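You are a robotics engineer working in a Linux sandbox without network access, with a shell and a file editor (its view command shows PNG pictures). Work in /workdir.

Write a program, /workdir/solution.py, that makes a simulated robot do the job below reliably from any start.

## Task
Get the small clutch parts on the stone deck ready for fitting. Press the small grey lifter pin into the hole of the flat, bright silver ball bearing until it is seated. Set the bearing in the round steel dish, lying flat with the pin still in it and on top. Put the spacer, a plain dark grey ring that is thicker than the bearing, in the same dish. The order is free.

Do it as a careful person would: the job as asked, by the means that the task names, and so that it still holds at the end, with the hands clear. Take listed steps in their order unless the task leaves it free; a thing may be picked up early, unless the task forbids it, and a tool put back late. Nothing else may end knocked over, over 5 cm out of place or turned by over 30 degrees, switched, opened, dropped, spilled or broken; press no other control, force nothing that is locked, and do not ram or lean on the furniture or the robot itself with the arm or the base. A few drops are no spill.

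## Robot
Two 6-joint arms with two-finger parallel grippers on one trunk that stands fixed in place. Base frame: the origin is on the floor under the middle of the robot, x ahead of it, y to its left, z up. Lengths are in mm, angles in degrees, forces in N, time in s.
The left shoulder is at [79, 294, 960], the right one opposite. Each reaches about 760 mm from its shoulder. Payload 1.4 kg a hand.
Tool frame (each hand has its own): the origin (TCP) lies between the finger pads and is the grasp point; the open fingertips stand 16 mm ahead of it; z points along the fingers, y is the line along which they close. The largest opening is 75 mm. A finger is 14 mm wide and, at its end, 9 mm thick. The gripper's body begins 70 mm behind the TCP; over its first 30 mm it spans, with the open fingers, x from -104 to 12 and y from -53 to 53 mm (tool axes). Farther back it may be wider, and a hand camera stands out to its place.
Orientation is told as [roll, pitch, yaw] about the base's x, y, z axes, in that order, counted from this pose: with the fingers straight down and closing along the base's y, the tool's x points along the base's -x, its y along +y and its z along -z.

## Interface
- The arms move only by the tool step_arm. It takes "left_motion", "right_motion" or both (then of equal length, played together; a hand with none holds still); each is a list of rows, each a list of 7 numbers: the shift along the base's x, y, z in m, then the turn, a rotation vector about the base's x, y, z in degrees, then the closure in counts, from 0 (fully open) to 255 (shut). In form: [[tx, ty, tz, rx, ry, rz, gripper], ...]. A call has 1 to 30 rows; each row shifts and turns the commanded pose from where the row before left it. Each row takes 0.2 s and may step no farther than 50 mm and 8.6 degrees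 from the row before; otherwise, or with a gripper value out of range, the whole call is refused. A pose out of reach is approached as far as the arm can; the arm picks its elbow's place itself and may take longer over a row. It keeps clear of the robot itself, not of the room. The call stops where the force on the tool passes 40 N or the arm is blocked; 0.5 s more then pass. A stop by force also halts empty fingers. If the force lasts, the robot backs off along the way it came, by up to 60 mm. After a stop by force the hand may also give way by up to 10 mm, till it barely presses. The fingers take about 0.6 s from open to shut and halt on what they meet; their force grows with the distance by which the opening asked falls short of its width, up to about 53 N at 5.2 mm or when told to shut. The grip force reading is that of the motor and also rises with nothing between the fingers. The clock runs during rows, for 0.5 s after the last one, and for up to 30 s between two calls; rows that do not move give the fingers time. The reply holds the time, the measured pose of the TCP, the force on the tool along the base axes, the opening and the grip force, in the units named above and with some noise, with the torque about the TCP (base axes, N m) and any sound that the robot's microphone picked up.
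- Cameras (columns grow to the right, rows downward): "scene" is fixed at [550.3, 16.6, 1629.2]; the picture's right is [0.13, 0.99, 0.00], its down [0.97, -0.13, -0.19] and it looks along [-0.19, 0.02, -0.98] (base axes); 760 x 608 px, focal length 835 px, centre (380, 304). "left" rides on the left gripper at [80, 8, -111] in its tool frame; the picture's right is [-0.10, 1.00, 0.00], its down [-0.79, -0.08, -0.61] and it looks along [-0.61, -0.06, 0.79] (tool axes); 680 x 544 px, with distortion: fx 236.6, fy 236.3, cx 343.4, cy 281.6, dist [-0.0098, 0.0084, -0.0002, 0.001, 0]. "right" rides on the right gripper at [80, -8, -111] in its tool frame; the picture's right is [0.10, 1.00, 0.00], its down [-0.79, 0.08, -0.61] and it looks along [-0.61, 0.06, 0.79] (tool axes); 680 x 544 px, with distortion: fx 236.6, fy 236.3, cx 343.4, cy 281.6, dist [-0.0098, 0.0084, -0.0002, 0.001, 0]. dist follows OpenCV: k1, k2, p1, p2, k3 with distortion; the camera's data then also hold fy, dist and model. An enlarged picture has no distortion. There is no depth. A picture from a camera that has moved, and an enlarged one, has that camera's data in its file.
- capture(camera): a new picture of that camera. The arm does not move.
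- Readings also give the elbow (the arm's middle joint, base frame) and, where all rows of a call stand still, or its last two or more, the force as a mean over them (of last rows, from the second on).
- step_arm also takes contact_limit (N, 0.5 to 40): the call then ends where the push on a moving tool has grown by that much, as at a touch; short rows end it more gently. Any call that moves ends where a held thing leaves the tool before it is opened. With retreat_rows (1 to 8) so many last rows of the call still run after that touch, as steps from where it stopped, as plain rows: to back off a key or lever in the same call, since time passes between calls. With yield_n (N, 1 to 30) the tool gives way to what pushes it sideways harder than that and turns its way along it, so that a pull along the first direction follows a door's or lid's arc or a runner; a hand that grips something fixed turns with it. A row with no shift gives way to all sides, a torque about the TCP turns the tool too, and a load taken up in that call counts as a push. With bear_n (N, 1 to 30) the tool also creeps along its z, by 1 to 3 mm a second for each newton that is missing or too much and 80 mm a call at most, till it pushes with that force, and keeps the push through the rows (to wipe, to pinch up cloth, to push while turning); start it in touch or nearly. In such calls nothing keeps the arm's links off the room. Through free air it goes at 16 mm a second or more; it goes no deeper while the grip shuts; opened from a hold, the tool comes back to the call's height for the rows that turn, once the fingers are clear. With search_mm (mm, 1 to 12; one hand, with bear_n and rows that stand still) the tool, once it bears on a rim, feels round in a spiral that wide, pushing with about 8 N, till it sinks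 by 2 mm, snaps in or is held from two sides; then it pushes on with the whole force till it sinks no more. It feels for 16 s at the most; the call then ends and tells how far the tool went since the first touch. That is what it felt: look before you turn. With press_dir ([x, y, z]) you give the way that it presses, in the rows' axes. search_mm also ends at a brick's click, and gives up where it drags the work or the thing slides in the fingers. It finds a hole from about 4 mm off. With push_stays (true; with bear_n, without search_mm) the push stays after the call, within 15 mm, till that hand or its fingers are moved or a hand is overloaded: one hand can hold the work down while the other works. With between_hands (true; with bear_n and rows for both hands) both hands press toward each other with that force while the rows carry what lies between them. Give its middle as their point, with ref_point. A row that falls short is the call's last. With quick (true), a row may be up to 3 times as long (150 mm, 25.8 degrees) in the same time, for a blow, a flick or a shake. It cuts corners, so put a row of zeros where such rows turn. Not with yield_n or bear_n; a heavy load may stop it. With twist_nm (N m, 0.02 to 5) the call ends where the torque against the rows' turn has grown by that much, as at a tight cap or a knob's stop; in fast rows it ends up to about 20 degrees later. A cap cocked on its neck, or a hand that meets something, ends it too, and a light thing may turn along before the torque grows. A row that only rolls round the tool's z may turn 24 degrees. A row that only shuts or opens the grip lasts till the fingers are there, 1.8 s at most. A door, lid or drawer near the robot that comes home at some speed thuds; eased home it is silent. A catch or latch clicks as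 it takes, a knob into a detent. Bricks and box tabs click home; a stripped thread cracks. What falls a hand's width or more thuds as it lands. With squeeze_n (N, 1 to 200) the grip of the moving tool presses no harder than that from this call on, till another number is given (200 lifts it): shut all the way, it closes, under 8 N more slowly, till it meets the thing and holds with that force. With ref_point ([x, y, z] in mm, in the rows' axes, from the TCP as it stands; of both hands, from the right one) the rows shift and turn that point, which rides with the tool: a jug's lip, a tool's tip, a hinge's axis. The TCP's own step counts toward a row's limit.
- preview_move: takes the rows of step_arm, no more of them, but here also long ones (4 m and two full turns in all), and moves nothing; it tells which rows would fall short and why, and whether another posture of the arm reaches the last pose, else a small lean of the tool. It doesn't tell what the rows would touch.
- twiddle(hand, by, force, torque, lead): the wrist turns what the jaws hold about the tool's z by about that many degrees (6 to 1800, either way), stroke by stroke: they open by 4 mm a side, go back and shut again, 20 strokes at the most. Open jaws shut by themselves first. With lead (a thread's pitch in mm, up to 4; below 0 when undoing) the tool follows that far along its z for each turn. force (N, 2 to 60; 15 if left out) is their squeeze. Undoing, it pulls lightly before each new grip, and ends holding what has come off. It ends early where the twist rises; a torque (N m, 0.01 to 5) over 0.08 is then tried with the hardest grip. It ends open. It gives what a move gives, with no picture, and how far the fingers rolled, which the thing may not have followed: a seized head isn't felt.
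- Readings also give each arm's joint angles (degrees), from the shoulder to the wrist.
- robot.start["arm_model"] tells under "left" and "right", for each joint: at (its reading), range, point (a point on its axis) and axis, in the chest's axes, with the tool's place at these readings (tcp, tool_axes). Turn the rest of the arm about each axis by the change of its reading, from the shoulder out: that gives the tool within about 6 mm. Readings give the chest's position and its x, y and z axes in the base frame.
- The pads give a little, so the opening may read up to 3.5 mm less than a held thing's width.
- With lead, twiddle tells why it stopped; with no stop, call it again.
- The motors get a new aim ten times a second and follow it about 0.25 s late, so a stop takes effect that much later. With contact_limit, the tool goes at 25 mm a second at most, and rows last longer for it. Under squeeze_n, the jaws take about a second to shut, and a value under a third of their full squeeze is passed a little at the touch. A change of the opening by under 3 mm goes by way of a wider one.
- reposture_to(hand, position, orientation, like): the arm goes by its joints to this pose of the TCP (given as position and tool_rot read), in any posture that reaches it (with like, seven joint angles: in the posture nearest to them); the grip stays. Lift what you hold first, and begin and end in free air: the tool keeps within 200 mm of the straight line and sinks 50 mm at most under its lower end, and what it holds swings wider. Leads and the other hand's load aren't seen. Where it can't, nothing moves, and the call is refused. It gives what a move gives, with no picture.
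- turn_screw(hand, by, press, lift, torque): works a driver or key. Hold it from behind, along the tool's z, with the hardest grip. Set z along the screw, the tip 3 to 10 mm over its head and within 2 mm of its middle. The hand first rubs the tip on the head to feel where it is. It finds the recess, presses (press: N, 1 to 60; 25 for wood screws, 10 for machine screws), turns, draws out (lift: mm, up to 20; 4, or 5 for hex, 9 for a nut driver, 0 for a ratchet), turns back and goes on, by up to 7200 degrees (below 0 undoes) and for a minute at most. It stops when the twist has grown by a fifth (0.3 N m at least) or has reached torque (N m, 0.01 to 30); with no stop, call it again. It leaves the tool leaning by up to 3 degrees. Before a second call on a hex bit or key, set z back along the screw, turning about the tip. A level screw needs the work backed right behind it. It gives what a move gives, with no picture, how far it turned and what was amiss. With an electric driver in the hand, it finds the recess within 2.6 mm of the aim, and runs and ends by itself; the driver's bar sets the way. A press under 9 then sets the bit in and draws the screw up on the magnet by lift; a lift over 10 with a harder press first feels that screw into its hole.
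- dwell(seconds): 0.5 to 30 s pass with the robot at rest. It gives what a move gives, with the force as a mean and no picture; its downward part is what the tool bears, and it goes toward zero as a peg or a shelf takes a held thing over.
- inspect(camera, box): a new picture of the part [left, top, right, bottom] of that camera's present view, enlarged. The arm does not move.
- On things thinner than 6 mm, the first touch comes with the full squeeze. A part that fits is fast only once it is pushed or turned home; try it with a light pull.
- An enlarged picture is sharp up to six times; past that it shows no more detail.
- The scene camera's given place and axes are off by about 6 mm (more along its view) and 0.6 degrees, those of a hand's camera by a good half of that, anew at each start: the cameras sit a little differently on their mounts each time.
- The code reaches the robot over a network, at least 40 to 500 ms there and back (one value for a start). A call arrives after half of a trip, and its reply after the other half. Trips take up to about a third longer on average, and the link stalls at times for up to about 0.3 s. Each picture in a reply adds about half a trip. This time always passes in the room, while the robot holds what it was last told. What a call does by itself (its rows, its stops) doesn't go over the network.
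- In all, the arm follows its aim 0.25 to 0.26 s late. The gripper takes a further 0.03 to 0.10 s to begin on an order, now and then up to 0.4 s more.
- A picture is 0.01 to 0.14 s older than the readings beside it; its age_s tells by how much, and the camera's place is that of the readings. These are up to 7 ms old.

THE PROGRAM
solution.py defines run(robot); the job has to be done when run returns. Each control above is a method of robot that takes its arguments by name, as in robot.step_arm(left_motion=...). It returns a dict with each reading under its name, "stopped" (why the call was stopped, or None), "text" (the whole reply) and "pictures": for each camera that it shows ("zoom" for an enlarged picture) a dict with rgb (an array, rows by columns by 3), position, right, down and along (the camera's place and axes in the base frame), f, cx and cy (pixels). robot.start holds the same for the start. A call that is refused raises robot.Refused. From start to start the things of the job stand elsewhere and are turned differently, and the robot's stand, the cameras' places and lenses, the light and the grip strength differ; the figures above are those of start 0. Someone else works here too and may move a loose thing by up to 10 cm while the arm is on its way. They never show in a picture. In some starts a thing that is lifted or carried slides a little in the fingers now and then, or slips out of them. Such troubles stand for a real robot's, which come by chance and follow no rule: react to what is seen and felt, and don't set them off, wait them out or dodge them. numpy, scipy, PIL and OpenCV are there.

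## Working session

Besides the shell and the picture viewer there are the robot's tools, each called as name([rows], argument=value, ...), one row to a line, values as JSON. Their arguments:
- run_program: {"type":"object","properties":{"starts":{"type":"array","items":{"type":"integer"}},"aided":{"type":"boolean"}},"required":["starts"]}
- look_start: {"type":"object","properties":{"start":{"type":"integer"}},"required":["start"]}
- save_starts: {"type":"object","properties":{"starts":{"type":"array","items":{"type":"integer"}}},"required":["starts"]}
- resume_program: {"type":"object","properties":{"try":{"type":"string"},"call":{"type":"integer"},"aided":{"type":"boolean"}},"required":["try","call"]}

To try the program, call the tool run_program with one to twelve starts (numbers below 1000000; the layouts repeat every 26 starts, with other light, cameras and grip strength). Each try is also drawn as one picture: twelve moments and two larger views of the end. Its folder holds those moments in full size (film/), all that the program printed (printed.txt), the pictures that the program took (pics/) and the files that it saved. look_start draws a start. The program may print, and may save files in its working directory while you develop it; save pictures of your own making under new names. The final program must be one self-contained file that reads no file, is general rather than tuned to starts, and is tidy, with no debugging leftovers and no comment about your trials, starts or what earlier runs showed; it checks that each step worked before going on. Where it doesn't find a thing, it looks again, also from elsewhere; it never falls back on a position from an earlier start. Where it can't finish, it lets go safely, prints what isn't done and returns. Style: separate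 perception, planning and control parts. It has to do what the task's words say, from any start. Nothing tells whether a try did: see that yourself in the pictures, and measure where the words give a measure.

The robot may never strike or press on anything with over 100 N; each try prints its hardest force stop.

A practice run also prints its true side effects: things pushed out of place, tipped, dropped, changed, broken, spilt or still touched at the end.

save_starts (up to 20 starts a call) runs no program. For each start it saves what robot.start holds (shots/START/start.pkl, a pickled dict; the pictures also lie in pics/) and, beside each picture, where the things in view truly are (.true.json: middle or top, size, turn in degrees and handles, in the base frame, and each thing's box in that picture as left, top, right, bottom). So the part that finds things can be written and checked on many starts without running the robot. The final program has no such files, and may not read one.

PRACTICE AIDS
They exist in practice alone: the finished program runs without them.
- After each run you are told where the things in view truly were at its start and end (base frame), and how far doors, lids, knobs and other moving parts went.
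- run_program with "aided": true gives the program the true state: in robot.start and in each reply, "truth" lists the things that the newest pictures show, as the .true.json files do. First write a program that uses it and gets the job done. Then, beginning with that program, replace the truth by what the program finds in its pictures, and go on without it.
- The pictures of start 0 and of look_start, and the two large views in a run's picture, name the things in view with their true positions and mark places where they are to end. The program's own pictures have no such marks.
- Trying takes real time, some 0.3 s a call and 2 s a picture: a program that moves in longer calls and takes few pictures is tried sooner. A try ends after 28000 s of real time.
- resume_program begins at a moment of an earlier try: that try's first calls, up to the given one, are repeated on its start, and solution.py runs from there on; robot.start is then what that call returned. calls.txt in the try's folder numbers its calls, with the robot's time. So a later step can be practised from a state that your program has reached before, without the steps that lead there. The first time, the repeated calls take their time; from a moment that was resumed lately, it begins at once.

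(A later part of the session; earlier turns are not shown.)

```bash
cd /workdir && cat src/p4*.py src/p5*.py
```

```text
# ======================================================================================
# Planning: kinematics
# ======================================================================================

class Chain:
    """An arm's six joints, from the model that comes with the start."""

    JOINTS = [0, 1, 3, 4, 5, 6]
    WEIGHTS = np.array([1, 1, 1, 3.5, 3.5, 3.5])

    def __init__(self, start, hand):
        model = start["arm_model"][hand]
        chest = frame(start["chest position"])
        self.zero = np.array(model["at"])[self.JOINTS]
        self.low, self.high = np.array(model["range"])[self.JOINTS].T
        self.points = apply(chest, model["point"])[self.JOINTS]
        self.axes = unit(np.array(model["axis"])[self.JOINTS])
        tool_axes = Rotation.from_matrix(np.array(model["tool_axes"]).T).as_matrix()
        self.tool = chest @ frame(model["tcp"], tool_axes)
        self.foot = self.points[0]
        self.wrist = apply(inverse(self.tool), self.points[3])
        self.stretch = np.linalg.norm(np.diff(self.points[1:4], axis=0), axis=1).sum()

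    def pose_and_slopes(self, joints):
        """The tool's pose, and its step for a degree of each joint."""
        pose, axes, points = np.eye(4), [], []
        for axis, point, angle in zip(self.axes, self.points, joints - self.zero):
            axes.append(pose[:3, :3] @ axis)
            points.append(apply(pose, point))
            rotation = turn(axis * angle)
            pose = pose @ frame(point - rotation @ point, rotation)
        pose = pose @ self.tool
        return pose, np.hstack([np.radians(np.cross(axes, pose[:3, 3] - points)), axes]).T

    def pose(self, joints):
        return self.pose_and_slopes(joints)[0]

    def solve(self, goal, joints, rounds=40):
        """Joint angles near the given ones for that pose, and by how much they miss it."""
        for _ in range(rounds):
            pose, slopes = self.pose_and_slopes(joints)
            miss = difference(goal, pose) * self.WEIGHTS
            if np.linalg.norm(miss) < 0.005:
                break
            slopes = slopes * self.WEIGHTS[:, None]
            step = np.linalg.solve(slopes.T @ slopes + 0.002 * np.eye(6), slopes.T @ miss)
            joints = np.clip(joints + step * min(1, 12 / np.abs(step).max()), self.low, self.high)
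            joints[2] = max(joints[2], 18)
        return joints, np.linalg.norm(miss)

    def strain(self, goal):
        """A cost for how near to its limits the arm is at a pose; infinite beyond them.

        With the elbow nearly straight the arm swings by itself, so that is dear.
        """
        if np.linalg.norm(apply(goal, self.wrist) - self.points[1]) > self.stretch + 45:
            return np.inf
        outward = heading_of(goal[:3, 3] - self.foot)
        roll = (heading_of(np.cross(goal[:3, 1], UP)) - outward + 180) % 360 - 180
        side = self.axes[0, 2]
        guess = np.array([side * outward, 40, 90, 20, 90, -side * roll])
        joints, miss = self.solve(goal, guess, 15)
        if miss > 1 or np.any((joints < self.low + 7) | (joints > self.high - 7)):
            return np.inf
        return 1.5 * max(0, 55 - joints[2]) + 25 * max(0, 45 - joints[2])


def hand_axes(heading, lean):
    """Fingers down, closing level, and leaning by so many degrees toward that heading."""
    return turn([0, 0, heading]) @ turn([0, -lean, 0]) @ FINGERS_DOWN


# ======================================================================================
# Planning: grips, room for the hand, and routes
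# ======================================================================================

LEANS = (22, 26, 18, 30, 14, 34, 38, 42, 46, 50, 53, 56)
JOINING_LEAN = 42    # the most with which the pin can still be tipped
RIGHTING_LEANS = (-32, -24, -14, -4, 8, 20, 32, 42, 50)
RAKING_HANDS = ([(lean, 0) for lean in (14, 22, 30, 38, 46)]    # lean, roll
                + [(lean, roll) for lean in (42, 50, 55, 60, 65) for roll in (90, -90)])
SWINGS = (0, 15, -15, 30, -30, 50, -50, 75, -75, 100, -100)
BLIND_LEAN = 45      # beyond it the hand's camera is too low to find its place over the dish
RELAY_COST = 60


def tips_at(point, heading, lean):
    """The tool's pose with the lower corner of the fingertips just short of a point."""
    side = 1 if lean >= 0 else -1
    axes = hand_axes(heading, lean)
    short = side * 7 * np.exp(-abs(lean) / 22)
    return frame(point - short * level(heading) - axes @ [6.5 * side, 0, 15.7], axes)


def grip_pose(thing, heading, lean):
    """A standing thing is gripped at its grip, higher at a low angle; a lying one at its waist."""
    shape = thing.shape
    if thing.stands:
        return tips_at(thing.foot + (shape.grip[1] + 0.5 * max(0, lean - 50)) * UP, heading, lean)
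    askew = np.sin(np.radians(heading - heading_of(thing.axis))) ** 2
    waist = thing.foot + (shape.waist + askew * (shape.height / 2 - shape.waist)) * thing.axis
    return tips_at(waist - min(7, waist[2] - thing.bottom - 2) * UP, heading, lean)


def width_of(thing):
    return 2 * (thing.shape.grip[0] if thing.stands else thing.shape.radius)


def lean_for(held):
    """The lean at which a thing, given in the tool's frame, is upright."""
    return np.degrees(np.arctan2(-held.axis[0], -held.axis[2]))


def put_pose(held, spot, heading, lean=None):
    """The tool's pose that sets a held thing on a spot: upright, unless a lean is given."""
    axes = hand_axes(heading, lean_for(held) if lean is None else lean)
    if lean is None:
        axes = turn(np.degrees(np.cross(axes @ held.axis, UP))) @ axes
    thing = held.moved_by(frame(np.zeros(3), axes))
    tips = min((axes @ [x, 0, 15.7])[2] for x in (-6.5, 6.5))
    return frame(spot - [*thing.middle[:2], min(thing.bottom, tips - 0.5)], axes)


def tipped_pose(held, bearing, heading, ahead, height, tip):
    """The tool's pose with the pin's end that high over the bearing's top, and tipped.

    The pin is tipped about the near edge of its end, and lies ahead of the hole toward that edge.
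    """
    way = -level(heading)
    spot = bearing.foot + ahead * way + (BEARING_TOP + height) * UP
    edge = spot + PIN.solids[0][0] * way
    return frame(edge, turn(tip * np.cross(UP, way))) @ frame(-edge) @ put_pose(held, spot, heading)


def raking_pose(thing, way, spot):
    """The shut hand with its tip on top of a thing at a spot. On its side it reaches farthest."""
    axes = hand_axes(way.heading, way.lean) @ turn([0, 0, way.roll])
    tip = axes @ ([6.5, -3, 0] * level(way.roll) + [0, 0, 15.7])
    return frame(on_deck(spot, thing.top - DECK) - 3 * level(way.heading) - tip, axes)


def hand_points(gap):
    """Points all over the fingers, the gripper's body, the wrist and the camera."""
    points = []
    for z in (16, 8, 0, -10, -20, -30, -42, -52, -62, -80, -100):
        far, thick = (np.interp(-z, (-16, 0, 20, 42, 62), v)
                      for v in ((-7, -20, -40, -60, -104), (3, 6, 12, 22, 31)))
        outer = max(gap / 2 + thick, 50 if z < -62 else 0)
        points += [(x, y, z) for x in np.linspace(7, far, int(2 - far / 12))
                   for y in (gap / 2, -gap / 2, outer, -outer)]
    points += [(x, y, z) for z in range(-120, -250, -30) for x in (-90, -45, 0) for y in (-40, 40)]
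    points += [(x, 0, -117) for x in range(10, 80, 12)]
    points += [(x, y, z) for x, z in ((72, -118), (85, -103), (102, -122), (87, -137))
               for y in (-20, -7, 7, 20)]
    return np.array(points, float)


class Room:
    """What the hand has to keep clear of, and where there is space to put things down."""

    def __init__(self, scene, things, front):
        self.scene, self.things, self.front = scene, things, front
        self.clutter = clutter_in(scene, things.values())

    def from_dish(self, points):
        (rim, top), (floor, low) = DISH.rims
        out = np.linalg.norm(points[:, :2] - self.things[DISH].foot[:2], axis=1)
        height = points[:, 2] - DECK
        inside = np.minimum(np.interp(height, (low, top), (floor, rim - 3)) - out, 99)
        return np.where(height > top, np.hypot(out - rim, height - top),
                        np.maximum(inside, out - rim))

    def from_parts(self, points, without):
        distance = np.full(len(points), 99.0)
        for shape, thing in self.things.items():
            if shape is not DISH and shape not in without:
                radius = shape.radius + (0 if thing.stands else 3)
                out = np.linalg.norm(points[:, :2] - thing.middle[:2], axis=1) - radius
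                distance = np.minimum(distance, np.maximum(out, points[:, 2] - thing.top))
        return distance

    def from_clutter(self, points):
        eye = self.scene.eye
        cells = eye + (points - eye) * (eye[2] - DECK) / (eye[2] - points[:, 2:])
        rows, columns = np.clip(cells[:, :2] - GRID_CORNER, 0, GRID_SHAPE - 1).astype(int).T
        return np.where(points[:, 2] < DECK + 190, self.clutter[rows, columns], 99)

    def is_open(self, place):
        """Whether a place is on the deck and free of large unknown things."""
        return place[0] > self.front - 15 and self.from_clutter(place[None])[0] > 5

    def crowding(self, pose, hand, without, watched=None):
        """A cost for how tight it is round the hand, and for a blocked view of a point."""
        points = apply(pose, hand)
        firm = min(self.from_dish(points).min(), points[hand[:, 2] < -10, 2].min() - DECK)
        if firm < 3:
            return np.inf
        cost = (6 * max(0, 12 - firm) + 6 * max(0, 9 - self.from_parts(points, without).min())
                + 4 * max(0, 20 - self.from_clutter(points).min()))
        if watched is not None:
            cost += min(8 * max(0, 6 - self.sight_gap(pose, watched, without)), 60)
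        return cost

    def sight_gap(self, pose, point, without):
        """How narrowly the hand camera's line of sight to a point passes other things."""
        sight = np.linspace(point, apply(pose, [80, 0, -111]), 40)
        return min(self.from_dish(sight).min(), self.from_parts(sight, without).min() + 3)

    def lift_for(self, start, goal, hand, held):
        """How far over two poses the hand and its load pass clear from one to the other."""
        rim = [held.shape.radius * level(a) for a in range(0, 360, 45)]
        body = np.vstack([hand, apply(held.pose, rim)])
        step = difference(goal, start)
        way = np.vstack([apply(nudged(start, s * step), body) for s in np.linspace(0, 1, 40)])
        for lift in range(22, 100, 4):
            points = way + lift * UP
            gaps = (self.from_dish(points) - 10, self.from_parts(points, [held.shape]),
                    points[:, 2] - DECK)
            if np.min(gaps) > 16:
                break
        return lift

    def dish_spots(self, shape):
        """Places on the dish's floor, as (cost, spot), that leave room for a second part."""
        spots = [surface_at(self.things[DISH].foot, self.things[DISH]) + radius * level(heading)
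                 for radius in (24, 34) for heading in range(0, 360, 30)]
        gaps = self.from_parts(np.array(spots), [shape]) - shape.radius
        return [(2 * max(0, 16 - gap) + apart(spot, self.things[DISH].foot) - 24, spot)
                for spot, gap in zip(spots, gaps) if gap > 5]

    def deck_spots(self, shape, cost_of, count):
        """Free places on the deck, well apart: those with the least cost_of(places)."""
        spots = GRID[::10, ::10].reshape(-1, 3)
        spots = spots[(spots[:, 0] > self.front + 28) & (np.abs(spots[:, 1]) < 330)]
        spots = spots[(self.from_parts(spots, [shape]) > 42) & (self.from_clutter(spots) > 60)
                      & (np.linalg.norm(spots - self.things[DISH].foot, axis=1) > 122)]
        costs = cost_of(spots) + 40 * ~self.scene.shows(self.scene.pixels(spots), 25)
        chosen = []
        for spot in spots[np.argsort(costs)]:
            if len(chosen) < count and all(apart(spot, other) > 35 for other in chosen):
                chosen.append(spot)
        return chosen


@dataclass
class Choice:
    """Where and how the hand takes a thing or puts it down."""

    cost: float
    spot: np.ndarray
    heading: float
    lean: float = None
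    roll: float = 0


@dataclass
class Route:
    cost: float
    arm: object
    thing: Thing
    pick: Choice
    put: Choice


def first_of(*routes):
    """The cheapest of the routes that exist, or None."""
    return min((route for route in routes if route is not None),
               key=lambda route: route.cost, default=None)


def lean_cost(lean):
    return abs(lean - 22) + 3 * max(0, lean - 34)


def cheapest(arm, options, crowding):
    """The best of (choice, pose), with the arm's strain and crowding(choice, pose) added."""
    best = None
    for choice, pose in sorted(options, key=lambda option: option[0].cost):
        if best is not None and choice.cost >= best.cost:
            break
        cost, limit = choice.cost + crowding(choice, pose), np.inf if best is None else best.cost
        if cost < limit:
            cost += arm.strain(pose)
        if cost < limit:
            best = replace(choice, cost=cost)
    return best


def best_pick(room, arm, thing, lean, headings):
    """The best of the headings (cost, heading) from which to grip a thing at that lean."""
    options = [(Choice(cost, thing.foot, heading, lean), grip_pose(thing, heading, lean))
               for cost, heading in headings]
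    hand = hand_points(width_of(thing) + 17)
    return cheapest(arm, options, lambda _, pose: room.crowding(
        pose, hand, [thing.shape], thing.middle))


def headings_at(arm, point):
    return [(0.4 * abs(swing), arm.heading_to(point) + swing) for swing in SWINGS]


def best_put(room, arm, held, goals, onto=None):
    """The best of the goals (cost, spot) for a held thing; onto is a part that it is to meet."""
    if lean_for(held) > BLIND_LEAN:
        goals = [(cost + 250 * in_dish(spot, room.things[DISH]), spot) for cost, spot in goals]
    options = [(Choice(cost + swing_cost, spot, heading), put_pose(held, spot, heading))
               for cost, spot in goals for swing_cost, heading in headings_at(arm, spot)]
    hand = hand_points(2 * held.shape.grip[0] + 14)
    return cheapest(arm, options, lambda choice, pose: room.crowding(
        pose, hand, [held.shape, onto], choice.spot + 8 * UP if onto else None))


def best_route(room, arms, thing, goals, onto=None):
    """The arm, the grip and the goal by which a standing thing is moved best, or None."""
    best, least = None, min((cost for cost, _ in goals), default=np.inf)
    for lean in LEANS if onto is None else LEANS[:LEANS.index(JOINING_LEAN) + 1]:
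        for arm in arms:
            if lean_cost(lean) + least >= (np.inf if best is None else best.cost):
                continue
            pick = best_pick(room, arm, thing, lean, headings_at(arm, thing.middle))
            if pick is None:
                continue
            held = thing.moved_by(inverse(grip_pose(thing, pick.heading, lean)))
            put = best_put(room, arm, held, goals, onto=onto)
            if put is not None:
                cost = lean_cost(lean) + pick.cost + put.cost
                best = first_of(best, Route(cost, arm, thing, pick, put))
    return best


def relay_goals(room, arms, thing, partner, route_from):
    """Places on the deck from which the job goes on well, with what route_from(spot) costs.

    They are sought within easy reach of the arm that is nearest to the partner.
    """
    def beyond(spots, point, radius):
        foot = min((arm.chain.foot for arm in arms), key=lambda foot: apart(foot, point))
        return np.maximum(np.linalg.norm(spots[:, :2] - foot[:2], axis=1) - radius, 0)

    def cost_of(spots):
        return (beyond(spots, partner.foot, 530) + 0.5 * beyond(spots, thing.foot, 550)
                + 0.05 * np.linalg.norm(spots - on_deck(thing.foot), axis=1))

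    routes = [(route_from(spot), spot) for spot in room.deck_spots(thing.shape, cost_of, 5)]
    return [(RELAY_COST + (600 if route is None else route.cost) + 0.03 * apart(spot, thing.foot),
             spot) for route, spot in routes]


def relays_to_dish(room, arms, thing):
    return relay_goals(room, arms, thing, room.things[DISH], lambda spot: best_route(
        room, arms, resting(thing.shape, spot), room.dish_spots(thing.shape)))


def route_to_dish(room, arms, thing):
    """Straight into the dish if that goes well, else to the deck for another grip."""
    route = best_route(room, arms, thing, room.dish_spots(thing.shape))
    if route is not None and route.cost < RELAY_COST:
        return route
    return first_of(route, best_route(room, arms, thing, relays_to_dish(room, arms, thing)))


def seat_in(bearing):
    return [(0, bearing.foot + 1.0 * UP)]


def route_to_join(room, arms, setbacks):
    """The pin's route into the bearing, or a route that first brings one of them nearer.

    After setbacks an awkward direct route counts for more. Returns the route, and whether
    it is the one into the bearing.
    """
    def joining(pin, bearing):
        return best_route(room, arms, pin, seat_in(bearing), onto=BEARING)

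    def relay(thing, partner, route_from):
        return best_route(room, arms, thing, relay_goals(room, arms, thing, partner, route_from))

    pin, bearing = room.things[PIN], room.things[BEARING]
    route = direct = joining(pin, bearing)
    if direct is not None:
        direct.cost *= 1 + setbacks
    if route is None or route.cost > RELAY_COST:
        nearer = relay(bearing, pin, lambda spot: joining(pin, resting(BEARING, spot)))
        route = first_of(route, nearer)
    if route is None or route.cost > 3 * RELAY_COST:
        nearer = relay(pin, bearing, lambda spot: joining(resting(PIN, spot), bearing))
        route = first_of(route, nearer)
    return route, route is direct


def picks_for(room, arm, thing):
    """The grips by which an arm can take a thing: a standing one from any side."""
    if thing.stands:
        ways = [(lean, headings_at(arm, thing.middle)) for lean in LEANS]
    else:
        ways = [(lean, [(cost, heading_of(thing.axis) + half + askew)])
                for lean in RIGHTING_LEANS for half in (0, 180)
                for cost, askew in ((0, 0), (25, 14), (25, -14), (50, 90), (90, 45), (90, -45))]
    picks = [best_pick(room, arm, thing, lean, headings) for lean, headings in ways]
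    return [pick for pick in picks if pick is not None]


def grip_cost(room, arms, thing):
    return min((pick.cost for arm in arms for pick in picks_for(room, arm, thing)), default=np.inf)


def best_rake(room, arm, thing, put):
    """The best way for an arm to slide a thing to a place; the hand had rather pull than push."""
    def crowding(way, _):
        poses = [raking_pose(thing, way, spot) for spot in np.linspace(way.spot, put.spot, 4)]
        cost = max(room.crowding(pose, hand, [thing.shape]) for pose in poses)
        return cost + arm.strain(poses[-1]) if np.isfinite(cost) else cost

    hand = hand_points(0)
    ways = [Choice(cost + 0.5 * lean + 0.3 * heading_gap(heading + 180, put.heading),
                   on_deck(thing.middle), heading, lean, roll)
            for cost, heading in headings_at(arm, thing.middle)[:7] for lean, roll in RAKING_HANDS]
    way = cheapest(arm, [(way, raking_pose(thing, way, way.spot)) for way in ways], crowding)
    return way and Route(way.cost + put.cost, arm, thing, way, put)


def route_to_rake(room, arms, thing):
    """How a thing that is far off or hemmed in is slid to a better place; None if it need not be.

    Only a standing ring slides well, with the fingertip in its hole. The others may tip over.
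    """
    slides_well = thing.stands and thing.shape in (SPACER, BEARING)
    worth = grip_cost(room, arms, thing) - (100 if slides_well else 1000)
    puts = []
    for heading in range(0, 360, 30) if worth > 0 else ():
        lane = on_deck(thing.middle) + np.linspace(0, 60, 5)[:, None] * level(heading)
        gaps = np.minimum(room.from_dish(lane), room.from_parts(lane, [thing.shape]))
        if gaps[1:].min() > min(gaps[0], 25) and room.is_open(lane[-1] - [45, 0, 0]):
            cost = grip_cost(room, arms, thing.moved_by(frame(lane[-1] - lane[0])))
            puts.append(Choice(min(cost, 500), lane[-1], heading))
    puts.sort(key=lambda put: put.cost)
    route = first_of(*(best_rake(room, arm, thing, put) for put in puts[:4] for arm in arms))
    return route if route is not None and route.cost < worth else None


def releases_near(room, arm, thing):
    """The ways in which an arm can let a thing go on free deck close to its shoulder."""
    def cost_of(spots):
        far = np.linalg.norm(spots - on_deck(arm.chain.foot), axis=1) - 440
        return (np.maximum(far, 0) + 2 * np.maximum(room.front + 45 - spots[:, 0], 0)
                + 0.2 * np.linalg.norm(spots - on_deck(thing.middle), axis=1))

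    hand, releases = hand_points(2 * thing.shape.radius + 16), []
    for spot in room.deck_spots(thing.shape, cost_of, 3):
        for swing_cost, heading in headings_at(arm, spot):
            for lean in RIGHTING_LEANS:
                pose = tips_at(spot + 2 * UP, heading, lean)
                cost = swing_cost + room.crowding(pose, hand, [thing.shape]) + arm.strain(pose)
                if np.isfinite(cost):
                    releases.append(Choice(0.3 * cost, spot, heading, lean))
    return releases


def best_release(arm, held, releases):
    """The release after which a thing stands, or else lies with its top toward the arm."""
    def weighed(put):
        axis = hand_axes(put.heading, put.lean) @ held.axis
        tilt = angle_between(axis, UP)
        if held.shape in (BEARING, SPACER):
            tilt = min(tilt, 180 - tilt)
        if tilt > held.shape.steady:
            tilt = 150 + 0.3 * tilt + 0.5 * heading_gap(heading_of(-axis), arm.heading_to(put.spot))
        return replace(put, cost=put.cost + tilt)

    return min(map(weighed, releases), key=lambda put: put.cost, default=None)


def route_to_right(room, arms, thing):
    """How a fallen thing is stood up by leaning the hand, or is laid ready for that."""
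    routes = []
    for arm in arms:
        picks = picks_for(room, arm, thing)
        releases = releases_near(room, arm, thing) if picks else []
        for pick in picks if releases else []:
            held = thing.moved_by(inverse(grip_pose(thing, pick.heading, pick.lean)))
            put = best_release(arm, held, releases)
            routes.append(Route(0.6 * pick.cost + put.cost, arm, thing, pick, put))
    return first_of(*routes)
```

```bash
cd /workdir && cat src/p6*.py; sed -n 1,250p src/p7*.py
```

```text
# ======================================================================================
# Control: one arm
# ======================================================================================

class Arm:
    """An arm that is moved by its true pose in the deck map's frame.

    The joints' readings have offsets, which the hand camera measures against the map. The
    joints also stop short of their aim, by a lag that friction sets for each direction.
    """

    FRICTION = np.array([0.15, 0.6, 0.22, 0.12, 0.08, 0.1])
    GIVE = 3.28 / np.array([80, 80, 80, 10, 10, 10])    # degrees for 1 N at 1 mm a degree
    OFFSET_SPREAD = np.array([1, 1, 1, 3, 3, 3, 6, 6, 3])
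    FULL_GAP = 75.0

    def __init__(self, link, hand):
        self.link, self.hand = link, hand
        self.chain = Chain(link.start, hand)
        self.read(link.start)
        self.aim = self.joints.copy()
        self.closure = 0
        self.push = 0.0
        self.sag = np.zeros(6)
        self.offsets = np.zeros(6)
        self.anchor = np.eye(4)
        self.sightings = []
        camera = View(link.start["pictures"][hand]).pose
        self.mount = inverse(self.chain.pose(self.joints)) @ camera
        self.held = None    # the thing between the fingers, in the tool's frame

    def read(self, reply):
        """Takes in a reply. The joint angles are sharpened by the finer tool pose."""
        name = self.hand + "_"
        joints = np.array(reply[name + "joint angles"])[Chain.JOINTS]
        axes = Rotation.from_euler("xyz", reply[name + "tool_rot"], degrees=True).as_matrix()
        pose, slopes = self.chain.pose_and_slopes(joints)
        miss = difference(frame(reply[name + "position"], axes @ FINGERS_DOWN), pose)
        weights = np.array([0.5, 0.5, 0.5, 1, 1, 1])
        slopes = slopes * weights[:, None]
        self.joints = joints + np.linalg.solve(slopes.T @ slopes + np.eye(6),
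                                               slopes.T @ (miss * weights))
        self.gap = reply[name + "finger_gap"]

    @property
    def pose(self):
        return self.anchor @ self.chain.pose(self.joints + self.offsets)

    @property
    def eye(self):
        return Eye(self.link, self.hand, self.pose @ self.mount)

    def heading_to(self, point):
        return heading_of(point - self.chain.foot)

    def strain(self, goal):
        return self.chain.strain(inverse(self.anchor) @ goal)

    def miss(self, goal):
        return np.linalg.norm(goal[:3, 3] - self.pose[:3, 3])

    def calibrate_mount(self, needed):
        """Corrects the camera's place on the hand, if that share of the fingers' edges shows."""
        view = self.eye.close_up(apply(self.pose, [6, 0, 0]), self.gap + 55)
        fingers, share = fingers_in(view.seen_from(self.mount), self.gap)
        if share > needed:
            self.mount = inverse(fingers) @ self.mount
        return share > needed

    def calibrate(self, camera):
        """Fits the joint offsets to the camera poses seen, and the anchor to the newest."""
        self.sightings = self.sightings[-11:] + [(self.joints.copy(), camera)]
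        to_tool = inverse(self.mount)

        def misses(x):
            steps = [difference(seen @ to_tool, frame(x[6:]) @ self.chain.pose(joints + x[:6]))
                     / [1, 1, 1, 0.25, 0.25, 0.25] for joints, seen in self.sightings]
            return np.concatenate(steps + [x / self.OFFSET_SPREAD])

        self.offsets = least_squares(misses, np.r_[self.offsets, 0, 0, 0], max_nfev=6).x[:6]
        self.anchor = camera @ to_tool @ inverse(self.chain.pose(self.joints + self.offsets))

    def send(self, aims):
        """Plays joint aims as rows of the tool."""
        rows, pose = [], self.chain.pose(self.aim)
        for aim in aims:
            step = difference(self.chain.pose(aim), pose)
            parts = 1 + int(max(np.linalg.norm(step[:3]) / 48, np.linalg.norm(step[3:]) / 8.3))
            rows += [[*(step / parts / [1000, 1000, 1000, 1, 1, 1]).tolist(), self.closure]] * parts
            pose = nudged(pose, step)
        for first in range(0, len(rows), 30):
            reply = self.link.call("step_arm", **{self.hand + "_motion": rows[first:first + 30]})
            self.read(reply)
            if reply["stopped"] or "out of reach" in reply["text"]:
                self.aim, self.push = self.joints.copy(), 0.0
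                why = reply["stopped"] or "out of reach"
                raise Trouble("the %s arm was stopped: %s" % (self.hand, why))
        self.aim = aims[-1].copy()

    def follow(self, legs, speed):
        """Straight legs (pose, downward push in N) that start and end gently, at so many mm/s.

        Each joint's aim is ahead by its lag, and by the give with which it makes the push.
        Returns by how much the joints fall short at the end.
        """
        start, path, pushes = self.pose, [self.joints + self.offsets], [self.push]
        for goal, push in legs:
            step = difference(goal, start)
            bend = self.chain.solve(inverse(self.anchor) @ goal, path[-1])[0][2] - path[-1][2]
            length = max(np.linalg.norm(step[:3]), 5 * np.linalg.norm(step[3:]), 3 * abs(bend))
            count = int(max(4, 1 + 1.3 * length / (0.2 * speed), abs(push - pushes[-1])))
            shares = (1 - np.cos(np.pi * np.arange(1, count + 1) / count)) / 2
            for share in shares:
                pose = inverse(self.anchor) @ nudged(start, share * step)
                joints, miss = self.chain.solve(pose, path[-1])
                path.append(joints)
            if miss > 18:
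                raise Trouble("a pose is out of the %s arm's reach" % self.hand)
            start = goal
            pushes += list(pushes[-1] + shares * (push - pushes[-1]))
        rises = np.array([self.chain.pose_and_slopes(joints)[1][2] for joints in path])
        path = np.array(path) - self.offsets
        travel = np.diff(path, axis=0)
        way = np.sign(travel) * np.clip(np.abs(travel).sum(axis=0) / 0.15, 0, 1)
        aims = (path + self.sag + self.FRICTION * np.vstack([way[0], way])
                - np.array(pushes)[:, None] * rises * self.GIVE)
        self.send([*aims, aims[-1]])
        self.push = pushes[-1]
        return path[-1] - self.joints

    def move(self, goal, speed):
        """A move through free air. What it falls short by teaches the sag."""
        self.sag += 0.5 * np.clip(self.follow([(goal, 0)], speed), -1.5, 1.5)

    def settle(self, goal, tolerance, tries=5):
        """Moves to a pose close by, and again while the joints stick too far off it."""
        for _ in range(tries):
            self.move(goal, 25)
            if self.miss(goal) < tolerance:
                return

    def open_to(self, gap):
        self.closure = int(round(np.clip(255 * (1 - gap / self.FULL_GAP), 0, 255)))
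        self.send([self.aim] * 4)

    def shut(self):
        self.closure = 255
        self.send([self.aim] * 8)


# ======================================================================================
# Control: looking, taking, pressing and putting down
# ======================================================================================

class Worker:
    """Both arms and the cameras, with what has been seen on the deck."""

    LOOKOUTS = ((520, 90, 22), (480, 200, 8), (520, 290, 22), (500, 120, 12))    # x, aside, lean

    def __init__(self, robot):
        self.link = Link(robot)
        self.arms = [Arm(self.link, "left"), Arm(self.link, "right")]
        self.scene = Eye(self.link, "scene")
        self.map = None
        self.room = None
        self.things = {}
        self.letdowns = []    # sightings that a closer look did not bear out

    # ---- getting about

    @staticmethod
    def drawn_in(arm, heading):
        """A pose near the shoulder, high over everything on the deck."""
        return frame(on_deck(arm.chain.foot + 280 * level(heading), 230), hand_axes(heading, 18))

    def parked(self, arm):
        return self.drawn_in(arm, 10 * np.sign(arm.chain.foot[1]))

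    def park(self, arm):
        """Takes the hand up and aside, out of the scene camera's way."""
        parked = self.parked(arm)
        if arm.miss(parked) < 40:
            return
        height = arm.pose[2, 3] - DECK
        if height < 75:
            arm.move(raised(arm.pose, 90 - height), 70)
        if height < 190:
            arm.move(self.drawn_in(arm, arm.heading_to(arm.pose[:3, 3])), 170)
        arm.move(parked, 190)

    def reach_out(self, arm, goal):
        """Brings an empty hand to a pose over the deck, straight out from the shoulder."""
        for other in self.arms:
            if other is not arm:
                self.park(other)
        if arm.pose[2, 3] < DECK + 190:
            self.park(arm)
        arm.move(self.drawn_in(arm, arm.heading_to(goal[:3, 3])), 190)
        arm.move(raised(goal, 30), 150)
        arm.move(goal, 50)

    # ---- looking

    def orient(self, arm):
        """Corrects the arm's pose by the deck's grain. Returns the picture, at that pose."""
        view = arm.eye.wide()
        camera = self.map.camera_pose(view, rough=not arm.sightings)
        if camera is not None:
            arm.calibrate(camera)
        return view.seen_from(arm.pose @ arm.mount)

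    def go_to_lookout(self, arm, x, aside, lean):
        point = on_deck((x, aside * np.sign(arm.chain.foot[1])), 120)
        self.reach_out(arm, tips_at(point, arm.heading_to(point), lean))

    def get_ready(self, arm):
        """Finds out how a hand and its camera truly stand."""
        for lookout, gap, needed in zip(self.LOOKOUTS, (50, 40, 60, 45), (0.92, 0.9, 0.85, 0.75)):
            arm.open_to(gap)
            self.go_to_lookout(arm, *lookout)
            if arm.calibrate_mount(needed):
                self.orient(arm)
            if arm.sightings:
                return
        raise Trouble("the %s hand's camera does not recognise the fingers and the deck" % arm.hand)

    def places_in(self, eye, view, dish):
        """Where parts may be. The dish's floor glares, so it gets a picture of its own."""
        places = []
        if dish is not None and view.shows(view.pixels(dish.foot), 10):
            close_up = eye.close_up(dish.foot + DISH_FLOOR * UP, 190)
            places = [place for place in blobs_in(close_up, dish, 4) if in_dish(place, dish)]
        return places + [place for place in blobs_in(view, dish, 20)
                         if place[0] > self.map.front - 45
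                         and min(apart(place, arm.chain.foot) for arm in self.arms) < 780]

    def gather(self, eye, view, found, near=None):
        """Adds the missing parts that a camera shows to those found: the plain cases first."""
        def is_new(place):
            return all(apart(place, found[shape].middle) > 13 for shape in PARTS if shape in found)

        def merit(thing):
            letdowns = sum(other.shape is thing.shape and apart(other.middle, thing.middle) < 8
                           for other in self.letdowns)
            return thing.share - 0.08 * (letdowns + (not thing.stands))

        places = [place for place in self.places_in(eye, view, found.get(DISH))
                  if near is None or apart(place, near) < 135]
        unlikely = (PIN, BEARING) if self.link.heard_snap else ()
        doubtful = []
        for place in places[:11]:
            if missing_in(found) and is_new(place):
                close_up = eye.close_up(place + 6 * UP, 75)
                thing = recognise(close_up, place, PARTS, False, unlikely)
                if merit(thing) > SURE + 0.1 and thing.shape in missing_in(found):
                    found[thing.shape] = thing
                else:
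                    doubtful.append((thing, close_up, place))
        for thing, close_up, place in sorted(doubtful, key=lambda case: -merit(case[0])):
            if missing_in(found) and is_new(place):
                plainly_stands = merit(thing) > SURE and thing.shape in missing_in(found)
                if not plainly_stands and self.room is not None and self.room.is_open(place):
                    fallen = recognise(close_up, place, missing_in(found), True, unlikely)
                    thing = max(thing, fallen, key=merit)
                needed = SURE - (0.17 if in_dish(place, found.get(DISH)) else 0.08)
                if merit(thing) > needed and thing.shape in missing_in(found):
                    found[thing.shape] = thing

    def survey(self):
        """Finds the dish and all parts: from above, and with the hand cameras if need be.

        While the pin is missing, each camera looks at the bearing anew: the pin may be in it.
        """
        def take_in(eye, view):
            dish = found.get(DISH) or find_dish(view)
            if dish is not None:
                found[DISH] = dish
            bearing = None if PIN in found else found.pop(BEARING, None)
            self.gather(eye, view, found)
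            if bearing is not None and FITTED not in found:
                found.setdefault(BEARING, bearing)

        def view_from_above():
            for arm in self.arms:
                self.park(arm)
            return self.scene.wide()

        found, scene = {}, view_from_above()
        self.map = DeckMap(scene, np.inf if self.map is None else self.map.front)
        for arm in self.arms:
            if not arm.sightings:
                self.get_ready(arm)
        if any(arm.miss(self.parked(arm)) > 40 for arm in self.arms):
            scene = view_from_above()
        take_in(self.scene, scene)
        for lookout in self.LOOKOUTS[:3]:
            for arm in reversed(self.arms):
                if DISH not in found or missing_in(found):
                    arm.open_to(arm.FULL_GAP)
                    self.go_to_lookout(arm, *lookout)
                    view = self.orient(arm)
                    take_in(arm.eye, view)
        self.things = found
        if DISH not in found:
            raise Trouble("the dish is not to be found")
        self.room = Room(scene, found, self.map.front)

    def see(self, arm, thing, within):
        """The thing as the hand's camera shows it near its last place, or None."""
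        finder = Finder(arm.eye.close_up(thing.middle, 50 + 2 * within), thing.middle, within)
        if finder.view.eye[2] < thing.bottom + 45:
            seen = finder.best_of([thing], GRAZING_SLACK, level_only=False)
        elif thing.stands:
            seen = finder.best_of([thing], STANDING_SLACK)
        else:
            place = surface_at(thing.middle, self.things[DISH])
            guesses = [resting(thing.shape, place, tilt, heading_of(thing.axis) + turned)
                       for tilt in thing.shape.tilts for turned in (-12, 0, 12)]
            seen = finder.best_of([thing, resting(thing.shape, place)] + guesses, LYING_SLACK)
        return seen if seen.share > SURE - (0.07 if thing.stands else 0.17) else None

    def check_grip(self, arm):
        """Looks at what the hand holds, which may have slid or turned in the fingers."""
        held = arm.held
        if arm.gap < 3:
            raise Trouble("the %s has slipped out of the fingers" % held.shape.name)
        view = arm.eye.close_up(apply(arm.pose, held.middle), 65).seen_from(arm.mount)
        finder = Finder(view, held.middle, 10)
        seen = finder.best_of([held], HELD_SLACK, level_only=False)
        if seen.share < SURE + 0.1:
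            turned = [held.moved_by(frame([0, 0, 10], turn([0, angle, 0])) @ frame([0, 0, -10]))
                      for angle in range(-40, 41, 8)]
            other = finder.best_of(turned, (5, 1, 5, 2, 6, 2), level_only=False)
            if other.share > max(seen.share + 0.05, SURE):
                seen = other
        if seen.share > SURE - 0.1:
            arm.held = seen

    # ---- handling

    def take(self, route):
        """Grips a thing, correcting the hand by sight on the way down where the view is free."""
        def look(thing, within):
            seen = self.see(arm, thing, within)
            if seen is None and self.room.sight_gap(arm.pose, thing.middle, [thing.shape]) > 5:
                self.letdowns.append(thing)
                raise Trouble("the %s is not where it was" % thing.shape.name)
            return seen or thing

        def grip(thing):
            return grip_pose(thing, route.pick.heading, route.pick.lean)

        arm, thing = route.arm, route.thing
        width = width_of(thing)
        arm.open_to(width + 17)
        self.reach_out(arm, raised(grip(thing), 55))
        self.orient(arm)
        thing = look(thing, 10)
        arm.settle(raised(grip(thing), 18), 2.0)
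        self.orient(arm)
        thing = look(thing, 5)
        for _ in range(4):
            arm.settle(grip(thing), 1.3)
            thing = look(thing, 5)
            if arm.miss(grip(thing)) < 1.8:
                break
        held = thing.moved_by(inverse(arm.pose))
        arm.shut()
        if not (0.7 * width - 2 < arm.gap < width + 2 if thing.stands else arm.gap > 4):
            raise Trouble("the fingers did not close on the %s as they should" % thing.shape.name)
        arm.held = held.moved_by(frame([0, -held.middle[1], 0]))
        del self.things[thing.shape]
        self.check_grip(arm)

    def rake(self, route):
        """Sets a fingertip lightly on a thing, and slides the thing to its new place."""
        arm, way = route.arm, route.pick
        arm.open_to(0)
        self.reach_out(arm, raised(raking_pose(route.thing, way, way.spot), 45))
        self.orient(arm)
        thing = self.see(arm, route.thing, 10) or route.thing
        start, end = (raking_pose(thing, way, spot) for spot in (thing.middle, route.put.spot))
        arm.settle(raised(start, 12), 3, 3)
        arm.follow([(start, 0), (raised(start, -2), 2.5), (raised(end, -2), 2.5)], 15)
        arm.move(raised(end, 45), 45)
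        if self.see(arm, thing, 8) is not None:
            raise Trouble("the %s did not slide along with the finger" % thing.shape.name)

    def carry(self, arm, goal):
        """Lifts the held thing clear of all that is in the way and takes it over a pose."""
        start = raised(arm.pose, goal[2, 3] - arm.pose[2, 3])
        lift = self.room.lift_for(start, goal, hand_points(arm.gap), arm.held)
        for _ in range(3):
            if arm.pose[2, 3] < start[2, 3] + lift - 5:
                arm.move(raised(start, lift), 45)
        arm.move(raised(goal, lift), 75)

    def lower(self, arm, put):
```

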